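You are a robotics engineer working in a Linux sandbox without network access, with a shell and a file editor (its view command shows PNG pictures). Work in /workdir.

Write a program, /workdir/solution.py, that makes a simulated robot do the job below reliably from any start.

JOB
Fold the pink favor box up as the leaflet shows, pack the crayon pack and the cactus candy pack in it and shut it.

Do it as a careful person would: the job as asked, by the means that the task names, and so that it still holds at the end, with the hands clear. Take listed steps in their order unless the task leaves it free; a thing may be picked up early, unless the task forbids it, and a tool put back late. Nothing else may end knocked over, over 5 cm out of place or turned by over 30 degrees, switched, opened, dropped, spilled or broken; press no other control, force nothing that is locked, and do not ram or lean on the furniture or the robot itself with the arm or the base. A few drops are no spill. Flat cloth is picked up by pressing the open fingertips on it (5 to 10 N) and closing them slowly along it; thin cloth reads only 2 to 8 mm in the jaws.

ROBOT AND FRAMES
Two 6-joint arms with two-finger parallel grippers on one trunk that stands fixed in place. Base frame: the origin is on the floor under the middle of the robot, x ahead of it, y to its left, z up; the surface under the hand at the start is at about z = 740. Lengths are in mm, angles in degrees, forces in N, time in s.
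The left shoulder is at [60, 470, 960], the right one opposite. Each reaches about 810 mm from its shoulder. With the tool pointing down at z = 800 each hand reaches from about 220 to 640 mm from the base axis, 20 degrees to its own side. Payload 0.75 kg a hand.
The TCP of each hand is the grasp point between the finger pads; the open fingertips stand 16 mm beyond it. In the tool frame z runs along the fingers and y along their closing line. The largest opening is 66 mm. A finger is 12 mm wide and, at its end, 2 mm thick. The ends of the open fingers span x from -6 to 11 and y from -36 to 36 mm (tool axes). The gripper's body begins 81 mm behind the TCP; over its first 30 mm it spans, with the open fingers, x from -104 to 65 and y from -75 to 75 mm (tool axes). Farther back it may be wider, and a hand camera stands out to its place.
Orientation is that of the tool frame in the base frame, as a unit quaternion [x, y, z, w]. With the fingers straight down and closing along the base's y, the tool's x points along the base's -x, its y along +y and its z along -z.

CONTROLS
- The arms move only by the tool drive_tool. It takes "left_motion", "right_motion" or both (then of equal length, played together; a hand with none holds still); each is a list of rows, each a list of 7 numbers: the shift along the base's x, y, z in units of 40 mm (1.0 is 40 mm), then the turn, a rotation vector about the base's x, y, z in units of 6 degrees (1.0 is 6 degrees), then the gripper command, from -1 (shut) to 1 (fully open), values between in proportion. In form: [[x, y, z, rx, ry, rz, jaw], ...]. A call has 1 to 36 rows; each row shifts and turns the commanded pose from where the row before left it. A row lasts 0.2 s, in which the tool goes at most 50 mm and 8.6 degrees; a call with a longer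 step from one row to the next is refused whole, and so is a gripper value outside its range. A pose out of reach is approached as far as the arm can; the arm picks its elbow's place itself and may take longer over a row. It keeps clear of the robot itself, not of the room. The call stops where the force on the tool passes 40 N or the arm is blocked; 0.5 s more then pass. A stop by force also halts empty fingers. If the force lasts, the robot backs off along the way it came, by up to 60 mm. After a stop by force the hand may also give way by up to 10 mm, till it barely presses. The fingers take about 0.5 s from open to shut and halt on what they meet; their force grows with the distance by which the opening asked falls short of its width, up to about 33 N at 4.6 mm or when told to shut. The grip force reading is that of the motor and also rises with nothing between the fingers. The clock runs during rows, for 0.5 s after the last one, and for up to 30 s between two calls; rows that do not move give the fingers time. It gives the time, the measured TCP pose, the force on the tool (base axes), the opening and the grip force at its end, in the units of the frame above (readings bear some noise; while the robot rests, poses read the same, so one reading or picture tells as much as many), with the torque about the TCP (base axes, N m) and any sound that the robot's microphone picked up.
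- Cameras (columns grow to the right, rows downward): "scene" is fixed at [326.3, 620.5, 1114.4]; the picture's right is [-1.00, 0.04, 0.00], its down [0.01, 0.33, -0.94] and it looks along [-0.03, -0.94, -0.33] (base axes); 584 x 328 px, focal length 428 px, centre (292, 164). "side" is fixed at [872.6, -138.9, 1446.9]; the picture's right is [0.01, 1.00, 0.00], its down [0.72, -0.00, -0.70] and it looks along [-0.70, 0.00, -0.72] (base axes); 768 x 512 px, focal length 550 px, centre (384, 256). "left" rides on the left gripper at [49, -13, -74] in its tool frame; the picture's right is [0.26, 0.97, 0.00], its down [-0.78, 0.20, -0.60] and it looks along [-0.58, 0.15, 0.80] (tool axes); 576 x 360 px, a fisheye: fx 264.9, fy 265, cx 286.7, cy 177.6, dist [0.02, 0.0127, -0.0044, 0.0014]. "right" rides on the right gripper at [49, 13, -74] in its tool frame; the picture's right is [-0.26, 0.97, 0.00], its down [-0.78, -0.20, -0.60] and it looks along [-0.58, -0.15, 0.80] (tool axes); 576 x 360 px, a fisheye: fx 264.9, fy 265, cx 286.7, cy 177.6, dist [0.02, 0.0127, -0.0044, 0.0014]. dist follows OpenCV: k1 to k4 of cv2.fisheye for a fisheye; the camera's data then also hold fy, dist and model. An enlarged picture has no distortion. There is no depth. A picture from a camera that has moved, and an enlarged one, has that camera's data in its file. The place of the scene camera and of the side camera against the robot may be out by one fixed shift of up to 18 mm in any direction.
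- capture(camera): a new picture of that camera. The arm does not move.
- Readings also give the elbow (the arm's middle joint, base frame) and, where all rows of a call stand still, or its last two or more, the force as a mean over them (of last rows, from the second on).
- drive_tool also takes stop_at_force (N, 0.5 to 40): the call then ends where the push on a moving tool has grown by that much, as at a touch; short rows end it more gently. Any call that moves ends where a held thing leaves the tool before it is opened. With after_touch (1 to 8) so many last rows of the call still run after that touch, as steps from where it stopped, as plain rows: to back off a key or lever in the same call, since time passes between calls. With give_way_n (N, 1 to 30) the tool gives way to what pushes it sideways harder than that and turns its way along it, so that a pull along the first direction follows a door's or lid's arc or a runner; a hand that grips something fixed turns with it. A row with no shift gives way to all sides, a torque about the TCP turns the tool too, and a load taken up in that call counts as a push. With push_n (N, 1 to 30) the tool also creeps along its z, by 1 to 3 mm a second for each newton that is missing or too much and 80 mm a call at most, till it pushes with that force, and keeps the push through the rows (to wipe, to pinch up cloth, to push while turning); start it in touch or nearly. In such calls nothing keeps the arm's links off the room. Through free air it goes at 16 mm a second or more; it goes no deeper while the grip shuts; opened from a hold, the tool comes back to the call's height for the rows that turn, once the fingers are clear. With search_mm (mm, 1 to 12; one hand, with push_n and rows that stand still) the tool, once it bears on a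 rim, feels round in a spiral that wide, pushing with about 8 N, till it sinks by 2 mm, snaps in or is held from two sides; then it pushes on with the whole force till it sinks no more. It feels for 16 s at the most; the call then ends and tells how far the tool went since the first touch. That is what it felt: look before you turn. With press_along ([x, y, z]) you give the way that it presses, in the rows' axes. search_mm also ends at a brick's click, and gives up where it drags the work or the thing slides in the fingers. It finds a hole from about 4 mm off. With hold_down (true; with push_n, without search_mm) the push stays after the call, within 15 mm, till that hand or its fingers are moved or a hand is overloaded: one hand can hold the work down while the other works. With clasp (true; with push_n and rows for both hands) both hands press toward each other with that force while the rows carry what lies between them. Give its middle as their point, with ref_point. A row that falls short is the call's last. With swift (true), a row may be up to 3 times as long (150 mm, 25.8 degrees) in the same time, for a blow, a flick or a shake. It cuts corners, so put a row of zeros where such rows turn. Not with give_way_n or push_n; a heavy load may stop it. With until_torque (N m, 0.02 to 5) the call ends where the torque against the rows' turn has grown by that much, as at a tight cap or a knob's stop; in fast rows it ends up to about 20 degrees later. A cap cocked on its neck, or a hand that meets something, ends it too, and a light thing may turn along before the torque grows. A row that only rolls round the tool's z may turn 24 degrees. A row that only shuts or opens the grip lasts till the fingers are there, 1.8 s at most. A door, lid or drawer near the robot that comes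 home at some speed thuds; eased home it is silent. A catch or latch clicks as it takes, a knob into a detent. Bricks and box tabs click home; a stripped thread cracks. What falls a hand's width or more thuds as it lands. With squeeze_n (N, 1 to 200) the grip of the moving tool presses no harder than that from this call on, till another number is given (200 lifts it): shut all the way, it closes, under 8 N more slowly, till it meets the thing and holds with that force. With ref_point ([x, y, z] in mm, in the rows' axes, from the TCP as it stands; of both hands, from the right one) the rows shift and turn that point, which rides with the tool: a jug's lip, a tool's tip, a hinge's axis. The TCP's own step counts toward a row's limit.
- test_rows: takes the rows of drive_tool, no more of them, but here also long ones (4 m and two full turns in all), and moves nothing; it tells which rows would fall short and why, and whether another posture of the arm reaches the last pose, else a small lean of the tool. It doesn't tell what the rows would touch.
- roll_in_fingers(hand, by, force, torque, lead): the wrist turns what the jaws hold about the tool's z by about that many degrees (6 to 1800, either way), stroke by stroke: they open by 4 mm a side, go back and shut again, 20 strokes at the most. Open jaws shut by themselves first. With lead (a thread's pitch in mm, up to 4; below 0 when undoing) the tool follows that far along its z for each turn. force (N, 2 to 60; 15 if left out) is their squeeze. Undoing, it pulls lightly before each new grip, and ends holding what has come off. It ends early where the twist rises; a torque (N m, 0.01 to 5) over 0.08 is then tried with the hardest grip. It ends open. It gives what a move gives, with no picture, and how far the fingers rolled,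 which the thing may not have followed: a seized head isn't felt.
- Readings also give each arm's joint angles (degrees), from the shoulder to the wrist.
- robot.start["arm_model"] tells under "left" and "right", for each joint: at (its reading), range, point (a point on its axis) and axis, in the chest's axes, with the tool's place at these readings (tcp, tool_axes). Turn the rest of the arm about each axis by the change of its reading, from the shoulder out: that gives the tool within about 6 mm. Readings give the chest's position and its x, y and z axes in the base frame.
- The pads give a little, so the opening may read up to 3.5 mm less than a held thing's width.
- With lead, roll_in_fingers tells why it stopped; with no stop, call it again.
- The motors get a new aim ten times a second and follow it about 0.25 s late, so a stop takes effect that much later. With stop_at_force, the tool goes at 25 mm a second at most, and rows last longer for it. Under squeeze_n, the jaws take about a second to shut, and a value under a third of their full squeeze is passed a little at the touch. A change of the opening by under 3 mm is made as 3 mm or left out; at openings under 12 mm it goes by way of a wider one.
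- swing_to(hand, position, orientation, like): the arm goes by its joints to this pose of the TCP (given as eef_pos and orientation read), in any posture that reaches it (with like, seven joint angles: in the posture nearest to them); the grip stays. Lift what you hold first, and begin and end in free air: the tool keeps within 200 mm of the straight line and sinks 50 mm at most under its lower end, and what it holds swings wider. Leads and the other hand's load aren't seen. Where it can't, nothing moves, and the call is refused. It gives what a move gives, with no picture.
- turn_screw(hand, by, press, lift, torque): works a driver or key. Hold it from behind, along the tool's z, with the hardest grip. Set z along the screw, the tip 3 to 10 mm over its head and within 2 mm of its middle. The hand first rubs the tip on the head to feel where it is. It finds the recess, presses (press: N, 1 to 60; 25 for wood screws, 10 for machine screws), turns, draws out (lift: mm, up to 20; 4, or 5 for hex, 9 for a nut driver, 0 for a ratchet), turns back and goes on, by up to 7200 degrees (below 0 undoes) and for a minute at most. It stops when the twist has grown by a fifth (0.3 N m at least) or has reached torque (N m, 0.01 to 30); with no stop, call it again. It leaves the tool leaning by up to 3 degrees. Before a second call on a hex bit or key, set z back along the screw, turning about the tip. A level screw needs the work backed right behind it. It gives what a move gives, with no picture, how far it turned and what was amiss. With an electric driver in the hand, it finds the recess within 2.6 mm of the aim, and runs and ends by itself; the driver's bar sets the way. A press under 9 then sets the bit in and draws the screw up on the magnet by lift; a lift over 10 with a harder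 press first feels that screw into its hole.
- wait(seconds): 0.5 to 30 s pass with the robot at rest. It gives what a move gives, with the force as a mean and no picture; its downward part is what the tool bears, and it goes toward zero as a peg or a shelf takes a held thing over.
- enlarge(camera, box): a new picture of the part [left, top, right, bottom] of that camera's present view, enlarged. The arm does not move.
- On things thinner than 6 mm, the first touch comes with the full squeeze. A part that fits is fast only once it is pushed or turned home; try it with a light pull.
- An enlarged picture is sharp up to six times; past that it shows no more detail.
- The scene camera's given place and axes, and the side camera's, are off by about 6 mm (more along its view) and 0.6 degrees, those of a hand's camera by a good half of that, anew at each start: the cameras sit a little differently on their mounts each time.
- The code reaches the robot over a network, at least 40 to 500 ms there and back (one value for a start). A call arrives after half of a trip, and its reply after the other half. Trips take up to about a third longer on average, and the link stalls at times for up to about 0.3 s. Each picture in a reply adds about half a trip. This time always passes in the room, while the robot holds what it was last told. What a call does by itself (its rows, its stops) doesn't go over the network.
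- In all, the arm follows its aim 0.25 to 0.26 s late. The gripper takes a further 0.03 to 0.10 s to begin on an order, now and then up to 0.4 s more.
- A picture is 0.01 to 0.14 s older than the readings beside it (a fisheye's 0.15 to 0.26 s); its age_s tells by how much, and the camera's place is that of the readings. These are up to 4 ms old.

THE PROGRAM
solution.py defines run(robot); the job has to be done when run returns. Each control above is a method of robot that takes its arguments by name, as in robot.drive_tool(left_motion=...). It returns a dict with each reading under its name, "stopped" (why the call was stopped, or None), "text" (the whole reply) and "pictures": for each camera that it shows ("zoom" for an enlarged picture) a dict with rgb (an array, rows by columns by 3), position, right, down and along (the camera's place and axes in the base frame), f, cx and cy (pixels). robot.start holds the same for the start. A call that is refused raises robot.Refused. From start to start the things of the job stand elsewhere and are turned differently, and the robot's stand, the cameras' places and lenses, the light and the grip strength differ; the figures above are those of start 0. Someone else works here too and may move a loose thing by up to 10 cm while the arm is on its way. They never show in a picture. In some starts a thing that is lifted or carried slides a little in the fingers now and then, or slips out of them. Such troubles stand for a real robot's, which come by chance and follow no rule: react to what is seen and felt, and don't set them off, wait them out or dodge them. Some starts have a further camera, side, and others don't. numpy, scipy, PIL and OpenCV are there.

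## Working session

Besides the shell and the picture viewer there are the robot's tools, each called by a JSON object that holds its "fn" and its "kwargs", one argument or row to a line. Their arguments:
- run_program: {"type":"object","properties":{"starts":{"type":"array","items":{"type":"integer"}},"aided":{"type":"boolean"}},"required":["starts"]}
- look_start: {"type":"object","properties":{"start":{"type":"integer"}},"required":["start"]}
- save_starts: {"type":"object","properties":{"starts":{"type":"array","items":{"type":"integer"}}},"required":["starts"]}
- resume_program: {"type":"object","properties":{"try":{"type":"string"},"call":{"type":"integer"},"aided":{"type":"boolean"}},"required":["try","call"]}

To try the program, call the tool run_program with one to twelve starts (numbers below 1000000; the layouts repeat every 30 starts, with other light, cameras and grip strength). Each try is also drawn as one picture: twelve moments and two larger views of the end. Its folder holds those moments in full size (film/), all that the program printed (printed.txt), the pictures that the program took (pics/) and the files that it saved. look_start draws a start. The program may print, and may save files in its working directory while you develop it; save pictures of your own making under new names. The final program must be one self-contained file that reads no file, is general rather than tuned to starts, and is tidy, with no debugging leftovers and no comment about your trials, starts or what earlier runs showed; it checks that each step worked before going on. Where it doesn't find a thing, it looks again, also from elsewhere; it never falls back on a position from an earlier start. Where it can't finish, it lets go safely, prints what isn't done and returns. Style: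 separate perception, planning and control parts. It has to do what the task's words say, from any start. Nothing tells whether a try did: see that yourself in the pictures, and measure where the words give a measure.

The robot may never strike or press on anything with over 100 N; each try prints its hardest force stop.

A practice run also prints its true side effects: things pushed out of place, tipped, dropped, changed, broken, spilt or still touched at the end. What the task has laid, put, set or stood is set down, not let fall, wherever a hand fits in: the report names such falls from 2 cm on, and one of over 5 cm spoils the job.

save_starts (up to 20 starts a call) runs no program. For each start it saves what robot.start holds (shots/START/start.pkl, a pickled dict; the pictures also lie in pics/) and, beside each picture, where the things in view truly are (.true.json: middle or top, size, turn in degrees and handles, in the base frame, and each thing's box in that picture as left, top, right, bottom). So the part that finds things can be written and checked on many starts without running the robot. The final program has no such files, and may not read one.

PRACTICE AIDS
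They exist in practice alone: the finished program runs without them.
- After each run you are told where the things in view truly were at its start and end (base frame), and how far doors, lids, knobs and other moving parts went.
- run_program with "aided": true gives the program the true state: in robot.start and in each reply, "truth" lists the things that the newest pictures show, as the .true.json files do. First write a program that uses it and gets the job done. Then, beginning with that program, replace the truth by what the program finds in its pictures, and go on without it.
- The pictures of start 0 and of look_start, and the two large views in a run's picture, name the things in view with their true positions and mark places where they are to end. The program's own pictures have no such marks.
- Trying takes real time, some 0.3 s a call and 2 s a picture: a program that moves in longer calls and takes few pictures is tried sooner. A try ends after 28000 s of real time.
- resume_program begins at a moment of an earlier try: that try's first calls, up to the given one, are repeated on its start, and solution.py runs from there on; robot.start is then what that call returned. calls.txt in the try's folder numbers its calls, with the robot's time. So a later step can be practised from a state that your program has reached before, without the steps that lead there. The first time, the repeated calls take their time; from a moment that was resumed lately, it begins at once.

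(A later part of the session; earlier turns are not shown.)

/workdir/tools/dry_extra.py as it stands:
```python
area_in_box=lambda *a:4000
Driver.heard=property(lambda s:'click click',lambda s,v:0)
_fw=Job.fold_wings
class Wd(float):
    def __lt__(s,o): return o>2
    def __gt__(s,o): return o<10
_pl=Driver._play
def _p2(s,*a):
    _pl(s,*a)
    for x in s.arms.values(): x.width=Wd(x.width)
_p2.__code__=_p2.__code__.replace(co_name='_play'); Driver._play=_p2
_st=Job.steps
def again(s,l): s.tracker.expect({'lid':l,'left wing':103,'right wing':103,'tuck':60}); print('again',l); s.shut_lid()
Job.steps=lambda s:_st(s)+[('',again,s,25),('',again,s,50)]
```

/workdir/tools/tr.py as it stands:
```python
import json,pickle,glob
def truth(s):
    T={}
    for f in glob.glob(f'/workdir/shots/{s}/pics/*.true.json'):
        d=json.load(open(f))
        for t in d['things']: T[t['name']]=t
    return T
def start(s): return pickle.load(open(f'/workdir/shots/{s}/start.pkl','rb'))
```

```bash
cd /workdir && sed -n 300,505p src/d_planning.py
```

```text
            goal = self.pick(name, place, (30 * hand.side, 210 * hand.side), (0, 15, -15, 30, -30))
            self.move(hand.by((0, 0, 15), 60), hand.to(goal.position + 15 * UP, goal.axes, swing=True), free=True)
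            self.check_grip(name)
            self.move(hand.to(goal.position - UP, speed=40), hand.pause(0.2), hand.jaws(OPEN))
            self.move(hand.to(goal.position + 70 * UP), hand.aside(), squeeze_n=200)
            self.packs[name] = place, 30 * hand.side

    # ---- the flat blank

    def straighten(self):
        """Lay the blank square to the robot, with its flap short of the leaflet's stand."""
        ahead = np.sort(self.stand[np.abs(self.stand[:, 1]) < 90, 0])
        foot = ahead[10:].min(initial=np.inf)  # the nearest few points may be noise
        self.slide(np.array([np.clip(foot - 276, 285, 316), 5, 0]))

    def slide(self, goal, slack=1.0):
        """Press on both side walls and draw the blank to a place (x, y, yaw)."""
        def way(hand):
            start, options = self.tracker.place(), []
            rows = max(np.abs((goal - start) / (60, 60, 30)).max(), 0.5)
            for u, out, back in product((0, 35, 82), (6, 14, 22, 30), (0, 10, 20)):
                options.append([hand.to((x, y, TABLE) + rot_z(yaw) @ (u, 115 * hand.side, 0),
                                        attitude(hand.name, out, back, -hand.side * yaw), rows=rows)
                                for x, y, yaw in np.linspace(start, goal, 7)])
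            return self.easiest(options)

        def above(height, opening, **more):
            return [hand.to(key.position + height * UP, key.axes, opening, **more)
                    for hand in self.both for key in way(hand)[:1]]

        for attempt in range(6):
            if np.abs((goal - self.tracker.place()) / (7, 15, 4)).max() < slack + attempt / 10:
                return
            if attempt == 0:
                self.approach(lambda: above(60, OPEN, swing=True))
            self.move(*above(20, 0), *above(12, 0), free=True)
            self.driver.press(SIDE, 12)
            keys = way(self.left) + way(self.right)
            for key in keys:
                key.position[2] = self.hands[key.hand].arm.aim()[0][2]
            strain = np.array([hand.arm.miss() for hand in self.both])
            self.move(*keys)
            lags = np.clip(strain - [hand.arm.miss() for hand in self.both], -12, 12)
            self.move(*[hand.to(hand.arm.aim()[0] + (lag[0], lags[:, 1].mean(), 0), speed=50)
                        for hand, lag in zip(self.both, lags)])
            self.move(*[key for hand in self.both for key in hand.lift_off(58)], free=True)
            self.tracker.expect_place(*goal)
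            self.look()
        raise Setback("the blank does not follow the fingers")

    def pry_wing(self):
        """Draw the right wing's edge against a fingertip that stands on the table, and raise it with that finger."""
        left, right = self.both
        u, edge, span = 178, 122.6, 46
        if self.fold("right wing") > 7:
            return
        self.approach(lambda: [right.finger((u, edge + 6, 45), (10,), OPEN, INWARD, 150, swing=True),
                               left.at((u, 60, 45), (35, 0, 90), OPEN, swing=True)])
        self.move(right.finger((u, edge + 6, 10), (10,), OPEN, INWARD, 120), left.at((u, 60, 12)), exact=True)
        self.driver.press(["right"], 10, 0)
        self.driver.press(["left"], 14)
        sunk = right.arm.miss()[2]
        self.move(left.by((0, -18, 0), 30), right.pause(0.6), right.by((0, -6, sunk), rows=1, force=0))
        self.move(*[right.by((0, -6 - span * (1 - cos(a)), sunk + 1.3 * span * sin(a)), 25) for a in range(0, 46, 5)])
        self.move(right.by((0, 35, 5), 60), right.by((-10, 55, 40)),
                  left.pause(0.2), left.push(0), left.by((0, 0, 50)), free=True)
        self.look({"right wing": 14})
        if self.fold("right wing") < 7:
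            raise Setback("the wing lies flat")

    def crease_walls(self):
        """Lift the lid twice: with the front wall held down, then with the floor held down."""
        left, right = self.both
        holding = (0, 0, 180, 15)
        self.move(left.at((-40, 20, 70), (10, 0, 135), OPEN, swing=True),
                  right.finger((172, 160, 60), (56,), OPEN, INWARD, 150, swing=True), free=True)
        self.approach(lambda: [left.at((-69, -30, 40), holding),
                               right.finger((172, 140, 25), (56,), OPEN, INWARD, 100)])
        self.move(left.at((-69, -30, 12)), right.finger((172, 132, 5), (56,), OPEN, INWARD, 60), exact=True)
        self.driver.press(["left"], 19)
        self.move(*[right.finger(place, (56,), OPEN, INWARD, 40) for place in ((172, 90, 5), (170, 62, 10))])
        self.move(*[right.astride(angle, 222, 60, back, speed=90, hinge=-FLOOR_U)
                    for angle, back in ((10, 0.1), (25, 0.2), (40, 0.3), (55, 0.35))], right.pause(1))
        self.move(*[right.astride(angle, 222, 60, back, speed=110, hinge=-FLOOR_U)
                    for angle, back in ((40, 0.3), (25, 0.2), (10, 0.15))])
        u = max(-32, 272 - self.tracker.place()[0])
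        self.move(left.push(0), left.by((0, 0, 45)), left.at((u, 10, 55), (20, 0, 110), 40),
                  left.at((u, 10, 15), (25, 0, 90)), free=True)
        self.driver.press(["left"], 20)
        self.move(*[right.astride(*pose, speed=70) for pose in
                    ((45, 95, 58, 0.35), (70, 75, 55, 0.4), (85, 55, 50, 0.4), (80 - 0.7 * u, 47, 50, 0.4))],
                  right.pause(1))
        self.move(right.astride(70, 55, 62, 0.35, 0.4, 80), right.astride(38, 65, 64, 0.35, 0.42, 80))
        self.move(left.push(0), left.by((0, 0, 50)), left.at((-20, 130, 70), opening=OPEN),
                  right.astride(38, 70, 160, 0.35, 0.42, 100), right.at((0, 170, 80), (25, 0, 40)), free=True)
        self.look({"front": 16, "back": 38, "lid": 0}, slide=10)
        if self.fold("front") < 10 or self.fold("back") < 26:
            raise Setback("the walls are not creased")

    # ---- walls and ears

    def fold_front(self):
        """Hook the front wall far over the floor and keep it there, so that it springs back to upright."""
        left, right = self.both
        lean = (0, -10, -90)

        def edge(angle):
            place = outer_face("front", 54.2, -26, {"front": angle}) + (14, 0, -12)
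            return left.finger(place, lean, OPEN, BACKWARD, 30)

        def face(angle, opening, speed=50):
            return left.finger(outer_face("front", 44, -26, {"front": angle}),
                               (min(25, 0.6 * (angle - 50)), -10, -90), opening, BACKWARD, speed)

        self.slide(self.WORKPLACE)
        self.move(left.finger((-100, 60, 70), lean, OPEN, BACKWARD, 150, swing=True),
                  right.at((20, 80, 70), (37, 0, 90), OPEN, swing=True), free=True)
        self.approach(lambda: [left.finger((-117, 26, 40), lean, OPEN, BACKWARD, 150), right.at((28, 60, 40))])
        self.move(left.finger((-115, 26, 6), lean, OPEN, BACKWARD, 100), right.at((28, 44, 12), opening=36), exact=True)
        self.driver.press(["right"], 18)
        self.move(*map(edge, (19, 25, 30, 40, 50)))
        self.move(*[face(*step) for step in ((73, 60), (88, 50), (105, 40), (125, 35), (136, 30))], face(150, 30, 20))
        for angle in (156, 160, 163, 166):
            if left.arm.pose()[0][2] > TABLE + 27 and max(left.arm.load, right.arm.load) < 30:
                self.move(face(angle, 30, 15))
        self.move(left.pause(5))
        self.move(*[face(angle, 45, speed) for angle, speed in ((150, 70), (120, 70), (95, 40), (70, 30))],
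                  left.finger((-75, 56, 80), (25, -10, -90), 45, BACKWARD, 100))
        self.move(left.at((-60, 128, 95), opening=OPEN),
                  right.push(0), right.at((25, 75, 70)), right.at((-10, 150, 90), (25, 0, 90), OPEN), free=True)
        self.look({"front": 87, "left front ear": -12, "right front ear": -12})
        if self.fold("front") < 81:
            raise Setback("the front wall does not stand")

    def hold_floor(self, hand):
        """Press the floor down, with a finger that keeps the front wall from tipping inward."""
        self.move(hand.at((-19, 30, 65), opening=26), hand.at((-22, 12, 10)), free=True)
        self.driver.press([hand.name], 20)

    def reach_in(self, hand):
        """Come to rest above the floor, clear of the walls, and look."""
        self.approach(lambda: [hand.aside(self.HOLDING), hand.at((-25, 42, 115), self.HOLDING)])

    def fold_ears(self, hand, helper):
        """Sweep and pinch the front ear, then scoop the back ear over."""
        front_ear, back_ear = f"{hand.name} front ear", f"{hand.name} back ear"

        def front(along, out, inside, opening, speed, pitch=-12):
            place = outer_face("front", along, -out, {"front": self.fold("front")}, -HALF_CARD - inside)
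            return hand.at(place, (8, 0, -90, pitch), opening, speed)

        def back(angle, along=36, gap=0, speed=50, **more):
            folds = {"back": self.fold("back"), "left back ear": angle}
            place = outer_face("left back ear", along, -28 - max(gap, 0) / 2, folds, gap)
            return hand.finger(place, (50, 0, 0, -20), OPEN, INWARD, speed, **more)

        self.slide(self.WORKPLACE, 2.5)
        self.move(hand.aside((8, 0, -90, -12)), helper.aside(self.HOLDING), free=True)
        self.approach(lambda: [front(80, 128, -20, OPEN, 150), helper.at((-10, 42, 90), self.HOLDING, OPEN)])
        self.hold_floor(helper)
        if self.fold(front_ear) < 70:
            self.move(front(65, 74, -22, 0, 120, -8), front(27, 74, -22, 0, 100, -8), front(22, 116, -20, 0, 80, -8),
                      front(16, 118, 12, 56, 50), front(20, 85, 10, 52, 60), front(22, 54, 6, 42, 60))
            self.move(front(22, 54, 8, 6, 50), hand.pause(0.2))
            if hand.arm.width > 11:
                raise Setback("the ear has jammed")
            self.move(front(22, 56, 24, 40, 50), front(35, 106, 24, 45, 70), front(90, 125, 20, 45, 150))
            self.tracker.expect({front_ear: 91})
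        if self.fold(back_ear) < 70:
            self.approach(lambda: [back(0, 75, -55, 150, swing=True), back(0, 66, 12, 80)])
            self.move(back(0, 38, 12), *[back(angle) for angle in (30, 60, 90, 120, 150, 175)], back(175, gap=-5))
            self.move(*[back(angle, speed=80) for angle in (150, 120, 80)], back(70, 80, speed=120))
            self.tracker.expect({back_ear: 91})
        if hand is self.left:
            self.move(helper.push(0), helper.at((-10, 42, 90)), helper.at((-10, 150, 100), opening=OPEN),
                      hand.aside(), free=True)
        self.look()
        if min(self.fold(front_ear), self.fold(back_ear)) < 70:
            raise Setback("an ear stands out")

    # ---- side walls

    def lock_side(self, hand, close):
        """Roll a side wall in unless it stands, and press on it till its tabs have clicked into the floor."""
        if not self.side_stands(hand):
            close()
            self.look()
        if not self.side_stands(hand):
            raise Setback(f"the {hand.name} wall has sprung open")
        self.move(hand.at((-10, 79, 90), (-5, 0, 90, -8), 0), hand.at((-10, 79, 66)), exact=True)
        self.driver.press([hand.name], 24, 58)
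        self.move(hand.push(0), hand.at((-10, 79, 85)), hand.at((-10, 150, 110)), hand.aside(), free=True)
        if self.driver.heard.count("click") < 2:
            raise Setback("the tabs have not clicked")
        parts = "outer", "top", "inner", "back ear", "front ear"
        self.tracker.expect({f"{hand.name} {part}": 90 for part in parts}, 1)
        self.look()

    def side_stands(self, hand):
        return self.fold(f"{hand.name} outer") > 78

    def close_left_side(self):
        """Hold the back wall upright, lift the box by it to get under the left side, and roll that in."""
        left, right = self.both
        if not left.arm.force.any():
            if self.fold("left outer") < 15:
```

```bash
cd /workdir && cat src/b_perception.py
```

```text
# =============================================================================
# Perception
# =============================================================================

GOOD_FIT = 0.6  # share of the seen outline that the model has to explain


def grow(mask, size):
    return cv2.dilate(mask.astype(np.uint8), np.ones((size, size), np.uint8)) > 0


def shrink(mask, size):
    return cv2.erode(mask.astype(np.uint8), np.ones((size, size), np.uint8)) > 0


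class Picture:
    """One picture, its colour classes and the box's outline against the table."""

    def __init__(self, camera, data, posture=None):
        self.camera, self.data, self.posture = camera, data, posture
        self.position = np.array(data["position"], float)
        u, _, v = np.linalg.svd(np.array([data["right"], data["down"], data["along"]]).T)
        self.axes = u @ v
        self.focal = np.array([data["f"], data.get("fy", data["f"])], float)
        self.centre = np.array([data["cx"], data["cy"]]) - 0.5
        self.rgb = cv2.GaussianBlur(np.asarray(data["rgb"], np.float32), (0, 0), 0.8) + 4
        red, green, blue = self.rgb.transpose(2, 0, 1)
        warm, cool = np.log(red / green), np.log(blue / green)
        self.table = shrink((warm < -0.22) & (cool > -0.2) & (green - red > 16), 2)
        pink = (warm > 0.1) & (cool > -0.08) & (red - green > 18) & (red > 75)
        lilac = (warm > 0) & (cool > 0) & (red + blue - 2 * green > 20) & (red > 160)
        bleached = (warm > 0.04) & (cool > 0) & (red > 250)
        self.card = shrink(pink | lilac | bleached, 2)
        self.paper = shrink((np.abs(warm) < 0.1) & (np.abs(cool) < 0.15) & (green > 110), 3)
        self.packs = {"crayon pack": (warm > -0.05) & (warm < 0.4) & (cool < -0.4) & (green - blue > 45),
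                      "candy pack": (warm < -0.3) & (cool < -0.22) & (green - blue > 16)}
        self.no_pack = (self.table & (cool > 0.3 * warm)) | self.card | (self.rgb.max(axis=2) < 60)
        self.edge_rays, self.edge_normals = self._outline(red - green)
        self.spacing = max(red.shape) // 70
        grid = np.zeros(red.shape, bool)
        grid[::self.spacing, ::self.spacing] = True
        rows, columns = np.nonzero(grid & (self.table | self.card))
        self.grid_rays, self.grid_card = self.rays(np.c_[columns, rows]), self.card[rows, columns]

    def _lens(self, angle):
        return 1 + sum(k * angle ** (2 * i + 2) for i, k in enumerate(self.data["dist"]))

    def rays(self, pixels):
        """Unit rays in the camera's axes."""
        plane = (pixels - self.centre) / self.focal
        if self.data.get("model") != "fisheye":
            return unit(np.c_[plane, np.ones(len(plane))])
        angle = radius = np.linalg.norm(plane, axis=1)
        for _ in range(5):
            angle = radius / self._lens(angle)
        return np.c_[unit(plane) * np.sin(angle)[:, None], np.cos(angle)]

    def pixels(self, rays):
        if self.data.get("model") != "fisheye":
            return self.centre + self.focal * rays[:, :2] / rays[:, 2:]
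        angle = np.arccos(unit(rays)[:, 2:])
        return self.centre + self.focal * unit(rays[:, :2]) * angle * self._lens(angle)

    def _outline(self, redness):
        """Rays of the border between card and table, with normals that point to the table."""
        slope = np.dstack([cv2.Sobel(redness, -1, 1, 0), cv2.Sobel(redness, -1, 0, 1)]) / 8
        steep = np.linalg.norm(slope, axis=2)
        rows, columns = np.nonzero(grow(self.card, 9) & grow(self.table, 9) & (steep > 4))
        points, out = np.c_[columns, rows], -unit(slope[rows, columns])

        def beside(image, step):
            return map_coordinates(image.astype(np.float32), (points + step * out).T[::-1], order=1)

        before, here, after = beside(steep, -1), steep[rows, columns], beside(steep, 1)
        keep = (here >= before) & (here > after) & (beside(self.table, 3.5) > 0.5) & (beside(self.card, -4) > 0.5)
        points = (points + out * ((before - after) / (2 * (before + after - 2 * here) - 1e-9))[:, None])[keep]
        rays = self.rays(points)
        return rays, unit(self.rays(points + out[keep]) - rays)

    def pack_outlines(self, name):
        """Outlines of a pack's colour: as it is, and spread to the nearest edges to take in what glare has bleached."""
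        seeds = np.where(shrink(self.packs[name], 3), 2, shrink(self.no_pack, 3)).astype(np.int32)
        for mask in (shrink(grow(self.packs[name], 5), 5), cv2.watershed(np.uint8(self.rgb - 4), seeds) == 2):
            mask = grow(shrink(mask, 3), 3).astype(np.uint8)
            yield from cv2.findContours(mask, cv2.RETR_EXTERNAL, cv2.CHAIN_APPROX_NONE)[0]

    def fingertip_shift(self, corners):
        """Pixels by which a dark fingertip lies off its expected corners (four at the tip, four behind)."""
        pixels = self.pixels(corners)
        hull = cv2.convexHull(pixels.astype(np.float32), returnPoints=False)[:, 0]
        shifts = np.mgrid[-28:28.1:0.5, -28:28.1:0.5].reshape(2, -1).T
        bright, score = self.rgb.max(axis=2), []
        for i, j in zip(hull, np.roll(hull, -1)):
            if min(i, j) < 4:
                edge = pixels[j] - pixels[i]
                out = unit(np.array([edge[1], -edge[0]]))
                out *= np.sign(out @ (pixels[i] - pixels.mean(axis=0)))
                for point in np.linspace(pixels[i], pixels[j], int(np.linalg.norm(edge) / 4) + 2)[1:-1]:
                    inside, outside = (map_coordinates(bright, (point + shifts + step * out).T[::-1], order=1)
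                                       for step in (-1.5, 1.5))
                    score.append(np.sqrt(np.maximum(outside - inside, 0)))
        score = np.mean(score, axis=0)
        return shifts[score.argmax()] if score.max() > 5 else None


class Blank:
    """The panels as stencils for ray tests and as points along their edges."""

    MARGIN, CELLS = 120, 480

    def __init__(self):
        self.stencils, self.points, self.outward, self.hinges = {}, {}, {}, {}
        for name, (parent, _, _, outline) in PANELS.items():
            corners = np.array(outline, float)
            self.stencils[name] = cv2.fillPoly(np.zeros((self.CELLS, self.CELLS), np.uint8),
                                               [np.int32((corners + self.MARGIN) * 2)], 1) > 0
            winding = np.sign(cv2.contourArea(corners.astype(np.float32), True))
            points, outward = [], []
            for a, b in zip(corners, np.roll(corners, -1, axis=0)):
                n = int(np.linalg.norm(b - a) / 3) + 1
                points += [a + (b - a) * (i + 0.5) / n for i in range(n)]
                outward += [winding * unit(np.array([b[1] - a[1], a[0] - b[0]]))] * n
            self.points[name], self.outward[name] = np.array(points), np.array(outward)
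            self.hinges[name] = self.hinges.get(parent, False) | (np.array(HINGES) == name)

    def hits(self, frames, eye, rays):
        """Which rays meet a panel."""
        hit = np.zeros(len(rays), bool)
        for name, (origin, axes) in frames.items():
            start, along = (eye - origin) @ axes, rays @ axes
            depth = -start[2] / (along[:, 2] + 1e-9)
            place = start[:2] + along[:, :2] * depth[:, None]
            cell = np.clip((place + self.MARGIN) * 2, 0, self.CELLS - 1).astype(int)
            hit |= (depth > 0) & self.stencils[name][cell[:, 1], cell[:, 0]]
        return hit

    def silhouette(self, frames, eye):
        """Points of the outline as seen from `eye`, their outward normals and the hinges that move them."""
        points, normals, hinges = [], [], []
        for name, (origin, axes) in frames.items():
            point, out = origin + self.points[name] @ axes[:, :2].T, self.outward[name] @ axes[:, :2].T
            normal = unit(np.cross(point - eye, np.cross(axes[:, 2], out)))
            for way in (normal, -normal):
                keep = (way * out).sum(axis=1) > -0.05
                points.append((point + HALF_CARD * np.sign(way @ axes[:, 2:]) * axes[:, 2])[keep])
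                normals.append(way[keep])
                hinges.append(np.tile(self.hinges[name], (keep.sum(), 1)))
        points, normals, hinges = map(np.concatenate, (points, normals, hinges))
        free = ~(self.hits(frames, eye, points + normals - eye) | self.hits(frames, eye, points + 4 * normals - eye))
        return points[free], normals[free], hinges[free]


class Tracker:
    """A Kalman filter over the box's pose and folds and the errors of the arms and cameras."""

    POSE, FOLDS, SCENE = slice(0, 6), slice(6, 22), slice(82, 88)
    JOINTS = {"left": slice(22, 46), "right": slice(52, 76)}  # offset, sag, slack and drift of each joint
    MOUNT = {"left": slice(46, 52), "right": slice(76, 82)}
    DRIFT = np.array([0.1, 0.1, 0.1, 0.2, 0.2, 0.2])
    RESTING = np.array([0.3, 0.15, 0.15])  # spread of the floor's height and tilts on the table

    def __init__(self):
        self.blank = Blank()
        arm = [1, 1.5, 2, 3, 3, 3] + [0, 0.15, 0.4, 1, 1, 0] + [0.25] * 6 + [*self.DRIFT] + [3] * 3 + [0.4] * 3
        self.state = np.r_[330.0, np.zeros(87)]  # the first views are centred within easy reach
        self.covariance = np.diag(np.r_[20, 20, self.RESTING, 5, [0.1] * 16, arm, arm, [7] * 3, [0.6] * 3] ** 2)
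        self.seen_at = {}

    # ---- what is known

    def box(self, state=None):
        """Origin and axes of the box, with its small height and tilt."""
        x, y, z, roll, pitch, yaw = (self.state if state is None else state)[self.POSE]
        return np.array([x, y, TABLE + z]), rotation([roll, pitch, 0]) @ rot_z(yaw)

    def place(self):
        """x, y and yaw of the box."""
        return self.state[[0, 1, 5]]

    def frames(self, state):
        return panel_frames(dict(zip(HINGES, state[self.FOLDS])), *self.box(state))

    def fold(self, name):
        return self.state[self.FOLDS][HINGES.index(name)]

    def folds(self):
        return dict(zip(HINGES, self.state[self.FOLDS]))

    @staticmethod
    def _joint_terms(hand, joints, heading):
        return np.hstack([np.eye(6), np.diag(gravity_torque(hand, joints)), np.diag(heading), np.eye(6)])

    def joint_error(self, hand, joints, heading):
        """True minus read joint angles; `heading` is the way each joint last moved."""
        return self._joint_terms(hand, joints, heading) @ self.state[self.JOINTS[hand]]

    def camera(self, picture, state=None):
        """True place and axes of a picture's camera, and its twist per unit of each state."""
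        state = self.state if state is None else state
        twists, degree = np.zeros((len(state), 6)), np.radians(1)
        if picture.posture is None:
            error = state[self.SCENE]
            eye, axes = picture.position + error[:3], rotation(error[3:]) @ picture.axes
            own, frame = self.SCENE, np.eye(3)
        else:
            hand, (joints, heading) = picture.camera, picture.posture
            terms, own = self._joint_terms(hand, joints, heading), self.MOUNT[hand]
            read_tip, read_tool = arm_chain(hand, joints)[:2]
            tip, frame, joint_axes, places = arm_chain(hand, joints + terms @ state[self.JOINTS[hand]])
            eye = tip + frame @ ((picture.position - read_tip) @ read_tool + state[own][:3])
            axes = frame @ rotation(state[own][3:]) @ read_tool.T @ picture.axes
            twists[self.JOINTS[hand]] = degree * terms.T @ np.c_[joint_axes, np.cross(places, joint_axes)]
        twists[own] = np.block([[np.zeros((3, 3)), frame.T], [degree * frame.T, degree * np.cross(eye, frame.T)]])
        return eye, axes, twists

    def on_plane(self, picture, pixels, height):
        """Where the rays of these pixels meet the level `height` above the table."""
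        eye, axes, _ = self.camera(picture)
        rays = picture.rays(pixels) @ axes.T
        return (eye + rays * ((TABLE + height - eye[2]) / np.minimum(rays[:, 2:], -0.02)))[:, :2]

    # ---- what is expected

    def _reset(self, index, value, spread):
        self.covariance[index], self.covariance[:, index] = 0, 0
        self.state[index], self.covariance[index, index] = value, np.square(spread)

    def expect(self, folds, spread=12.0):
        """Forget what was known of these folds and assume the given angles."""
        for name, angle in folds.items():
            self._reset(self.FOLDS.start + HINGES.index(name), angle, spread)

    def expect_place(self, x, y, yaw):
        self._reset([0, 1, 5], [x, y, yaw], [12, 12, 5])

    def _age(self, pictures, slide):
        """Widen what may have changed since the last look."""
        self.covariance[[0, 1, 5], [0, 1, 5]] += np.square([slide, slide, slide / 3])
        if slide:
            self._reset([2, 3, 4], 0, self.RESTING * min(slide, 4))
            self.covariance[self.FOLDS, self.FOLDS] += np.diag(np.where(self.state[self.FOLDS] > 4, 1.0, 0.01))
        for picture in pictures:
            if picture.posture is not None:
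                hand, joints = picture.camera, picture.posture[0]
                kept = np.exp(-np.abs(joints - self.seen_at.get(hand, joints)).max() / 30 - 0.1)
                drift = np.arange(self.JOINTS[hand].stop - 6, self.JOINTS[hand].stop)
                self.state[drift] *= kept
                self.covariance[drift] *= kept
                self.covariance[:, drift] *= kept
                self.covariance[drift, drift] += (1 - kept ** 2) * self.DRIFT ** 2
                self.seen_at[hand] = joints

    # ---- what is seen

    def sight_fingers(self, picture):
        """Correct a hand camera's mount by where its open fingertips appear."""
        hand = picture.camera
        tip, tool = arm_chain(hand, picture.posture[0])[:2]
        found = 0
        for s in (1, -1):
            corners = np.array([(x, s * (OPEN / 2 + y), z) for z, xs, ys in
                                ((0, (-2, 8), (0, 2)), (-16, (-8.1, 12.4), (2.2, 8.4))) for x in xs for y in ys])
            corners = (tip + corners @ tool.T - picture.position) @ picture.axes
            shift = picture.fingertip_shift(corners)
            if shift is not None:
                point, axes = corners[:4].mean(axis=0, keepdims=True), tool.T @ picture.axes
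                moves = np.r_[axes, np.radians(np.cross(axes, point))]
                design = np.zeros((2, len(self.state)))
                design[:, self.MOUNT[hand]] = (picture.pixels(point - moves) - picture.pixels(point)).T
                cross = self.covariance @ design.T
                gain = cross @ np.linalg.inv(design @ cross + 0.8 ** 2 * np.eye(2))
                self.state += gain @ (shift - design @ self.state)
                self.covariance -= gain @ cross.T
                found += 1
        return found == 2

    def find_blank(self, pictures):
        """Search the whole table for the flat blank: the best place at each turn is tried till its outline fits."""
        views, state, covariance = self._views(pictures), self.state, self.covariance

        def mismatch(place):
            trial = state.copy()
            trial[[0, 1, 5]] = place
            return self._mismatch(views, trial)

        def best(xs, ys, yaw):
            return min(product(xs, ys, [yaw]), key=mismatch)

        coarse = [best(range(220, 461, 60), range(-240, 241, 60), yaw) for yaw in range(-60, 61, 15)]
        fine = [best((x - 20, x, x + 20), (y - 20, y, y + 20), yaw) for x, y, yaw in coarse]
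        fits = [(GOOD_FIT, state, covariance)]
        for place in sorted(fine, key=mismatch):
            self.state, self.covariance = state.copy(), covariance.copy()
            self._reset([0, 1, 5], place, [30, 30, 6])
            fits.append((self.update(pictures, 0)[1], self.state, self.covariance))
            if fits[-1][0] > 0.9:
                break
        share, self.state, self.covariance = max(fits, key=lambda fit: fit[0])
        return share > GOOD_FIT

    def _views(self, pictures):
        views = []
        for picture in pictures:
            eye, axes, _ = self.camera(picture)
            distance = np.clip(np.linalg.norm(eye - self.box()[0]), 150, 900)
            views.append((eye, picture.grid_rays @ axes.T, picture.grid_card,
                          (picture.spacing * distance / picture.focal[0]) ** 2))
        return views

    def _mismatch(self, views, state):
        """Area in which card is seen where the model has none, or table where it has."""
        frames = self.frames(state)
        return sum(area * np.count_nonzero(self.blank.hits(frames, eye, rays) != card)
                   for eye, rays, card, area in views)

    def _search(self, pictures):
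        """Coarse search by area over the box's place and its uncertain folds."""
        views, spread = self._views(pictures), np.sqrt(np.diag(self.covariance))
        steps = {0: 8, 1: 8, 5: 3}
        steps.update({i: 10 for i in range(self.FOLDS.start, self.FOLDS.stop) if spread[i] > 7})

        def cost(state):
            surprise = np.log1p(((state - self.state) / (spread + 3))[:self.FOLDS.stop] ** 2).sum()
            return self._mismatch(views, state) + 150 * surprise

        state, lowest = self.state.copy(), cost(self.state)
        for _ in range(6):
            before = lowest
            for index, step in steps.items():
                values = state[index] + step * np.array([-8, -4, -2, -1, 1, 2, 4, 8])
                if index >= self.FOLDS.start:
                    values = np.arange(-90 if "front ear" in HINGES[index - self.FOLDS.start] else 0, 171, step)
                for value in values:
                    trial = state.copy()
                    trial[index] = value
                    price = cost(trial)
                    if price < lowest:
                        state, lowest = trial, price
            if lowest > before - 300:
                break
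        return state

    def _match(self, picture, state):
        """Distances (mm) of the seen outline from the model's, their derivatives, and each one's length."""
        eye, axes, twists = self.camera(picture, state)
        frames = self.frames(state)
        points, normals, hinges = self.blank.silhouette(frames, eye)
        rays = picture.edge_rays @ axes.T
        ranges = np.linalg.norm(points - eye, axis=1)
        weight = 25 / np.median(ranges)
        near = cKDTree(np.c_[unit(points - eye), weight * normals]).query(
            np.c_[rays, weight * picture.edge_normals @ axes.T])[1]
        points, normals, hinges, ranges = points[near], normals[near], hinges[near], ranges[near]
        origin, degree = self.box(state)[0], np.radians(1)
        twists = -twists
        twists[:3, 3:] = np.eye(3)
        twists[3:6] = degree * np.c_[np.eye(3), np.cross(origin, np.eye(3))]
        twists[self.FOLDS] = [-degree * np.r_[frames[n][1][:, 1], np.cross(frames[n][0], frames[n][1][:, 1])]
                              for n in HINGES]
        design = np.c_[np.cross(points, normals), normals] @ twists.T
        design[:, self.FOLDS] *= hinges
        gaps = eye + rays * ranges[:, None] - points
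        errors = (gaps * normals).sum(axis=1)
        apart = np.maximum(np.abs(errors), np.linalg.norm(gaps, axis=1) - 2)
        aligned = (normals * (picture.edge_normals @ axes.T)).sum(axis=1) > 0.7
        return errors, apart, design, ranges / picture.focal[0] * aligned

    def update(self, pictures, slide=5.0):
        """Fit the model to pictures taken after the box may have slid by about `slide`.

        Returns the length of outline that fits and its share of the outline seen near the box.
        """
        pictures = [p for p in pictures if len(p.edge_rays) > 20]
        self._age(pictures, slide)
        if not pictures:
            return 0.0, 0.0
        state = self._search(pictures) if slide else self.state.copy()
        self.covariance += np.diag((state - self.state) ** 2)
        prior = np.linalg.inv(self.covariance + 1e-9 * np.eye(len(state)))
        for widest in (20, 12, 8, 5, 3, 2, 1, 0, 0):
            information, pull, fitting, seen = prior.copy(), prior @ (self.state - state), 0.0, 1e-6
            for picture in pictures:
                errors, apart, design, lengths = self._match(picture, state)
                noise = 0.5 + 0.3 * lengths
                scale = 2 * noise + np.minimum(widest, np.sqrt(((design @ self.covariance) * design).sum(axis=1)))
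                weights = lengths / 20 / noise ** 2 / (1 + (apart / scale) ** 2) ** 2 / (1 + widest)
                information += design.T @ (design * weights[:, None])
                pull += design.T @ (errors * weights)
                fitting += lengths[apart < 3 * noise].sum()
                seen += lengths[apart < 70].sum()
            state = state + np.linalg.solve(information, pull)
        if fitting / seen >= GOOD_FIT:
            self.state, self.covariance = state, np.linalg.inv(information)
        return fitting, fitting / seen


def find_pack(tracker, picture, name):
    """Middle, heading and misfit (mm) of a pack that lies on the table, or None."""
    _, length, width, height = PACKS[name]
    found = []
    for contour in picture.pack_outlines(name):
        foot, top = (cv2.convexHull(tracker.on_plane(picture, contour[:, 0], z).astype(np.float32))
                     for z in (0, height))
        if len(foot) < 4 or not 1000 < cv2.contourArea(foot) < 20000:
            continue
        area, common = cv2.intersectConvexConvex(foot, top)
        if area > 1000:
            middle, (a, b), angle = cv2.minAreaRect(common)
            misfit = abs(max(a, b) - length) + abs(min(a, b) - width)
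            if 150 < middle[0] < 800 and abs(middle[1]) < 650 and misfit < 45:
                found.append((np.array(middle), angle + (90 if b > a else 0), misfit))
    return min(found, key=lambda pack: pack[2], default=None)


def area_in_box(tracker, picture, name):
    """How much of a pack's colour (square mm) is seen between the box's walls."""
    origin, axes = tracker.box()
    eye, view, _ = tracker.camera(picture)
    grid = np.mgrid[-52:53:2, -78:79:2, 0:1].reshape(3, -1).T + PACKS[name][3] * UP
    pixels = picture.pixels((origin + grid @ axes.T - eye) @ view)
    return 4 * np.count_nonzero(map_coordinates(picture.packs[name].astype(np.uint8), pixels.T[::-1], order=0))


def find_table_edge(tracker, picture):
    """How far the table is seen to reach toward the robot (x)."""
    rows, columns = np.nonzero(grow(shrink(picture.table & (picture.rgb[:, :, 1] > 70), 9), 9))
    points = tracker.on_plane(picture, np.c_[columns, rows], 0)
    return points[np.abs(points[:, 1]) < 350, 0].min(initial=np.inf)


def find_stand(tracker, picture):
    """Points on the table along the edges of the leaflet's stand."""
    count, labels, stats, _ = cv2.connectedComponentsWithStats(grow(picture.paper, 5).astype(np.uint8))
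    large = np.isin(labels, [i for i in range(1, count) if stats[i, cv2.CC_STAT_AREA] > 1500])
    rows, columns = np.nonzero(large & picture.paper & grow(picture.table, 11))
    points = tracker.on_plane(picture, np.c_[columns, rows], 0)
    eye = tracker.camera(picture)[0]
    keep = (points[:, 0] > 450) & (points[:, 0] < 900) & (np.abs(points[:, 1]) < 450)
    for shift in ((0, 0), (12, 0), (-12, 0), (0, 12), (0, -12)):
        keep &= ~tracker.blank.hits(tracker.frames(tracker.state), eye,
                                    np.c_[points + shift, np.full(len(points), TABLE)] - eye)
    return points[keep]
```

```bash
cd /workdir && ls runs | tail -20; ls runs/075_start28 | head -30; cat runs/075_start28/log.txt | head -60; cat tools/dry2.py; cat tools/ed.py; cat tools/build.py
```

```text
073_start70
073_start71
073_start72
073_start73
073_start74
073_start75
073_start76
073_start77
073_start78
074_start20
074_start21
074_start22
074_start23
074_start24
074_start25
074_start26
074_start27
074_start28
074_start29
075_start28
calls.txt
ck000.pkl
ck022.pkl
ck039.pkl
ck061.pkl
ck077.pkl
ck097.pkl
film
film.png
log.txt
look002.pkl
look006.pkl
look010.pkl
look014.pkl
look018.pkl
look022.pkl
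look043.pkl
look053.pkl
look061.pkl
look065.pkl
look077.pkl
look082.pkl
look097.pkl
pics
printed.txt
solution.py
== 0 survey call 0 t=0 real=0
  LOOK2 2155/0.98 d 14,18,5 -23,8,-2 box 2,-7,0 | box=382,2,-27 cra=587,220,749,-23,0 cac=356,-297,750,163,0
#3 survey+8 l -101,145,239 e-1,2,-1 r 53,161,239 e-1,1,-1 | 
  LOOK6 2704/0.98 d 2,-4,-5 0,0,-1 box 4,-3,0 | 
#7 survey+8 l -79,91,108 e-4,2,-2 r 30,118,113 e0,3,3 | 
  LOOK10 1664/0.98 d -1,-2,1 -1,-1,0 box 3,-2,0 | 
#11 survey+8 l -101,139,91 e-2,1,1 r 55,166,91 e-1,1,1 | 
  LOOK14 2421/0.98 d -1,2,-2 -3,-2,2 box 4,-2,0 | 
#15 survey+8 l -81,102,90 e0,0,0 r 37,130,90 e0,0,0 | 
  LOOK18 2374/0.98 d 2,-1,1 -1,1,0 box 5,-2,0 | 
#19 survey+8 l -86,110,120 e1,0,0 r 40,141,118 e-1,2,-2 | 
  LOOK22 2019/0.98 d 1,-2,-2 1,1,1 box 6,-1,0 | 
== 1 make_room call 22 t=26 real=31
#23 pick+29 l 39,278,97 e0,1,-1 | 
#25 pick+29 l 70,283,35 e0,0,0 | 
#27 pick+34 l 85,285,8 e3,1,1 w45.5 | cra=589,219,749,-23,0
#28 make_room+11 l -79,393,16 e-4,0,-6 w45.5 | cra=492,391,758,30,1
#29 make_room+13 l -76,393,9 e0,0,3 | cra=495,389,749,30,0
#30 make_room+14 l -98,164,114 e-3,0,-1 | 
#31 pick+29 r 130,272,110 e-3,0,3 | 
#34 pick+29 r 116,278,36 e-1,1,-1 | 
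#36 pick+34 r 114,278,7 e-1,1,0 w49.4 | 
#37 make_room+11 r 271,295,20 e-5,3,-2 w49.4 | cac=489,-383,764,150,1
#38 make_room+13 r 278,291,7 e3,-2,1 | cac=499,-383,750,150,0
#39 make_room+14 r 77,174,114 e-1,1,-1 | 
== 2 straighten call 39 t=70 real=69
#40 slide+19 l 0,115,61 e0,0,1 r 0,118,59 e0,3,-1 | 
  LOOK43 2068/0.97 d 0,2,1 0,0,0 box 6,-2,0 | 
#45 slide+19 l 1,114,59 e1,-1,-1 r -3,114,62 e-2,-1,1 | 
#46 slide+20 l -3,114,11 e-3,-1,-1 r -2,115,14 e-2,0,2 | 
#47 slide+21 l -3,115,2 e-3,0,-1 r 0,119,1 e0,4,-2 | 
#48 slide+26 l -120,79,1 e-1,5,-2 r -12,135,1 e2,4,-2 | box=331,8,-10
#49 slide+28 l -123,77,1 e-1,6,-2 r -13,136,1 e1,3,-2 | box=328,8,-9
#50 slide+30 l -123,78,57 e0,2,-2 r -12,138,57 e1,2,-2 | 
  LOOK53 1834/0.97 d -37,-4,1 2,3,1 box 5,-2,0 | 
#54 slide+20 l 0,116,14 e0,1,2 r -1,116,11 e-1,1,-1 | 
#55 slide+21 l 2,115,2 e2,0,0 r -1,116,2 e-1,1,-1 | 
#56 slide+26 l -35,113,2 e0,3,-1 r -2,118,1 e-4,1,-1 | box=317,7,-4
#57 slide+28 l -35,111,2 e-1,4,0 r -1,119,2 e-6,0,-1 | 
#58 slide+30 l -36,113,58 e0,1,-2 r -2,120,58 e-1,1,-2 | 
  LOOK61 1876/0.97 d -13,0,0 1,0,0 box 5,-2,0 | 
== 3 pry_wing call 61 t=101 real=113
#62 pry_wing+6 l 178,61,45 e0,1,0 r 178,97,52 e0,1,1 | 
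  LOOK65 1493/0.97 d 0,0,-1 -1,-1,0 box 6,-2,-1 | 
#67 pry_wing+6 l 180,61,45 e2,2,-1 r 178,96,50 e0,-1,-1 | 
#69 pry_wing+8 l 180,61,13 e2,1,1 r 177,97,15 e-1,1,-1 | 
#70 pry_wing+9 r 177,98,5 e-1,2,-1 | 
#71 pry_wing+10 l 180,61,8 e2,1,2 | 
#72 pry_wing+12 l 183,55,7 e5,13,2 F-14,15,21 r 179,97,5 e1,7,0 F-15,17,8 | box=320,-1,-3
#73 pry_wing+13 r 178,73,42 e0,2,-4 | rw=20 box=322,-5,-2
#74 pry_wing+14 l 173,45,45 e-5,3,-11 r 166,126,82 e-2,0,-4 | box=321,-8,-2
  LOOK77 1554/0.97 d -3,9,1 -8,-9,1 box 5,-2,0 rw=20~1(20) | 
== 4 crease_walls call 77 t=123 real=140
#78 crease_wall+4 l -41,22,68 e-1,2,-2 r 173,141,87 e1,-1,-1 | 
#79 crease_wall+6 l -69,-30,42 e0,0,2 r 171,122,52 e-1,1,0 | 
  LOOK82 1042/0.99 d 1,1,0 -1,-1,0 box 5,-2,0 | 
#83 crease_wall+6 l -69,-31,41 e0,-1,1 r 172,121,52 e0,-1,0 | 
#85 crease_wall+8 l -70,-29,12 e-2,1,-1 r 174,112,34 e2,-2,2 | 
#86 crease_wall+9 l -69,-31,5 e0,-1,1 F0,-1,20 | 
#87 crease_wall+10 r 170,44,36 e0,1,-1 | rw=28 tilt=5
# kinematic dry run: dry2.py first_step last_step start [start...]
import sys,glob,os
os.environ['OMP_NUM_THREADS']='1'
G={};exec(open('/workdir/tools/geo.py').read(),G)
exec(compile(''.join(open(f).read() for f in sorted(glob.glob('/workdir/src/*.py'))),'sol','exec'));exec(open('/workdir/tools/tr.py').read())
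G['PANELS']=PANELS
STAND=pickle.load(open('/workdir/tmp/stand.pkl','rb'))
def where():
    f=sys._getframe(2)
    while f.f_code.co_name in('move','press','approach','look','_play'): f=f.f_back
    return f'{f.f_code.co_name}+{f.f_lineno-f.f_code.co_firstlineno}'
def clear(job):
    F=job.tracker.frames(job.tracker.state);H={};out={}
    for h,a in job.driver.arms.items():
        p,R=a.aim();s=SIDE[h];H[h]=G['hand'](s,p,R,a.opening)
        out[h[0]+'.reach']=603-np.linalg.norm(p-HAND*R[:,2]-shoulder(h))
        m=np.minimum(a.target-JOINT_LOW,JOINT_HIGH-a.target);out[f'{h[0]}.J{m.argmin()+1}']=m.min();out[h[0]+'.sing']=a.target[4]-8
        for n,P in H[h].items():
            if n=='tip': continue
            if n!='fing': out[f'{h[0]}.{n}/table']=P[:,2].min()-740
            out[f'{h[0]}.{n}/plate']=np.hypot(np.maximum(P[:,0]-150,0),np.maximum(P[:,2]-833,0)).min()-32
            if P[:,0].max()>500: out[f'{h[0]}.{n}/stand']=min(job.stand[np.abs(job.stand[:,1]-y)<15,0].min(initial=999)+.3*(z-740)-x for x,y,z in P[::9])
            for m in F:
                if n!='fing' and (F[m][0][2]>742 or abs(F[m][1][2,2])<.999): out[f'{h[0]}.{n}/{m}']=G['pdist'](m,F[m],P[::3])
    for n,P in H['left'].items():
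        T=cKDTree(P)
        for m,Q in H['right'].items(): out[f'l.{n}|r.{m}']=T.query(Q[::2],distance_upper_bound=40)[0].min()-6
    return out
ROWS=[0]
def play(s,paths,options):
    W={};n=max(map(len,paths.values()));ROWS[0]+=n+4
    for i in range(n):
        for h,P in paths.items():
            a=s.arms[h];q=a.target;a.row(*P[min(i,len(P)-1)]);a.joints=a.target;a.width=max(a.opening,6)
            if np.abs(q-a.target).max()>25: W[h[0]+'.jump']=-np.abs(q-a.target).max()
        if i%2==0 and i<n-2 or i==n-1:
            for k,d in clear(job).items(): W[k]=min(W.get(k,99),d)
    bad=' '.join(f'{k}={d:.0f}' for k,d in sorted(W.items(),key=lambda x:x[1])[:5] if d<(14 if "plate" in k else 7))
    if bad: print(' ',where(),bad)
Driver._play=play; Driver.picture=lambda s,h,*a:type('P',(),dict(camera=h)); Arm.learn=lambda s:0
Job.look=lambda s,folds=None,**k:s.tracker.expect(folds or {}) or [type("P",(),dict(camera="x"))]
Job.check_grip=lambda *a:0
Tracker.sight_fingers=Tracker.find_blank=lambda *a:True
Tracker.update=lambda *a,**k:(2000,1)
exec(open('/workdir/tools/dry_extra.py').read())
for st in map(int,sys.argv[3:]):
    T=truth(st);job=Job(type('R',(),dict(start=start(st))));b=T['pink favor box'];job.tracker.state[[0,1,5]]=*b['centre'][:2],b['yaw']+90
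    find_stand=lambda *a:STAND[st][::3];PK={n:(np.array(T[m]['centre'][:2]),T[m]['yaw']) for n,m in zip(PACKS,('crayon pack','cactus candy pack'))}
    Job.spot=lambda s,n,*a:s.packs.update({n:PK[n]}) or True
    print('start',st);ROWS[0]=0
    for i,(w,f,*a) in enumerate(job.steps()[:int(sys.argv[2])+1]):
        c0=clear
        if i<int(sys.argv[1]): clear=lambda j:{}
        f(*a);clear=c0;PK.update(job.packs)
    print('  t',ROWS[0]//5)
import glob,re
def rep(a,b,n=1):
    hits=[f for f in glob.glob('/workdir/src/*.py') if a in open(f).read()]
    assert len(hits)==1 and (n==0 or open(hits[0]).read().count(a)==n),('match problem',len(hits),a[:70])
    s=open(hits[0]).read();open(hits[0],'w').write(s.replace(a,b))
def meth(text,f='d_planning',after=None):
    """replace (or add after `after`) a method/function by name"""
    p=f'/workdir/src/{f}.py';s=open(p).read();text=text.strip('\n')+'\n';ind,name=re.search(r'^( *)def (\w+)',text,re.M).groups()
    m=re.search(rf'^{ind}def {after or name}\(.*\n(?:\n*{ind} .*\n)*',s,re.M);assert m,name
    open(p,'w').write(s[:m.end()]+'\n'*(1 if ind else 2)+text+s[m.end():] if after else s[:m.start()]+text+s[m.end():])
def drop(name,f='d_planning',ind='    '):
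    p=f'/workdir/src/{f}.py';s=open(p).read();m=re.search(rf'^{ind}def {name}\(.*\n(?:\n*{ind} .*\n)*\n',s,re.M);open(p,'w').write(s[:m.start()]+s[m.end():])
# build.py final | build.py dev [last_step] [max_setbacks] [checkpoint.pkl]
import sys,glob,base64,zlib
src=''.join(open(f).read() for f in sorted(glob.glob('/workdir/src/*.py')))
if sys.argv[1]=='dev':
    a=sys.argv[2:]+[None]*3
    src+=open('/workdir/tools/dev.py').read()+f'LAST={a[0] or 99}\nMAXSET={a[1] or 99}\n'
    src+='BLOB='+(f'pickle.loads(zlib.decompress(base64.b64decode({base64.b64encode(zlib.compress(open(a[2],"rb").read()))!r})))' if a[2] else 'None')+'\n'
compile(src,'s','exec');open('/workdir/solution.py','w').write(src)
```

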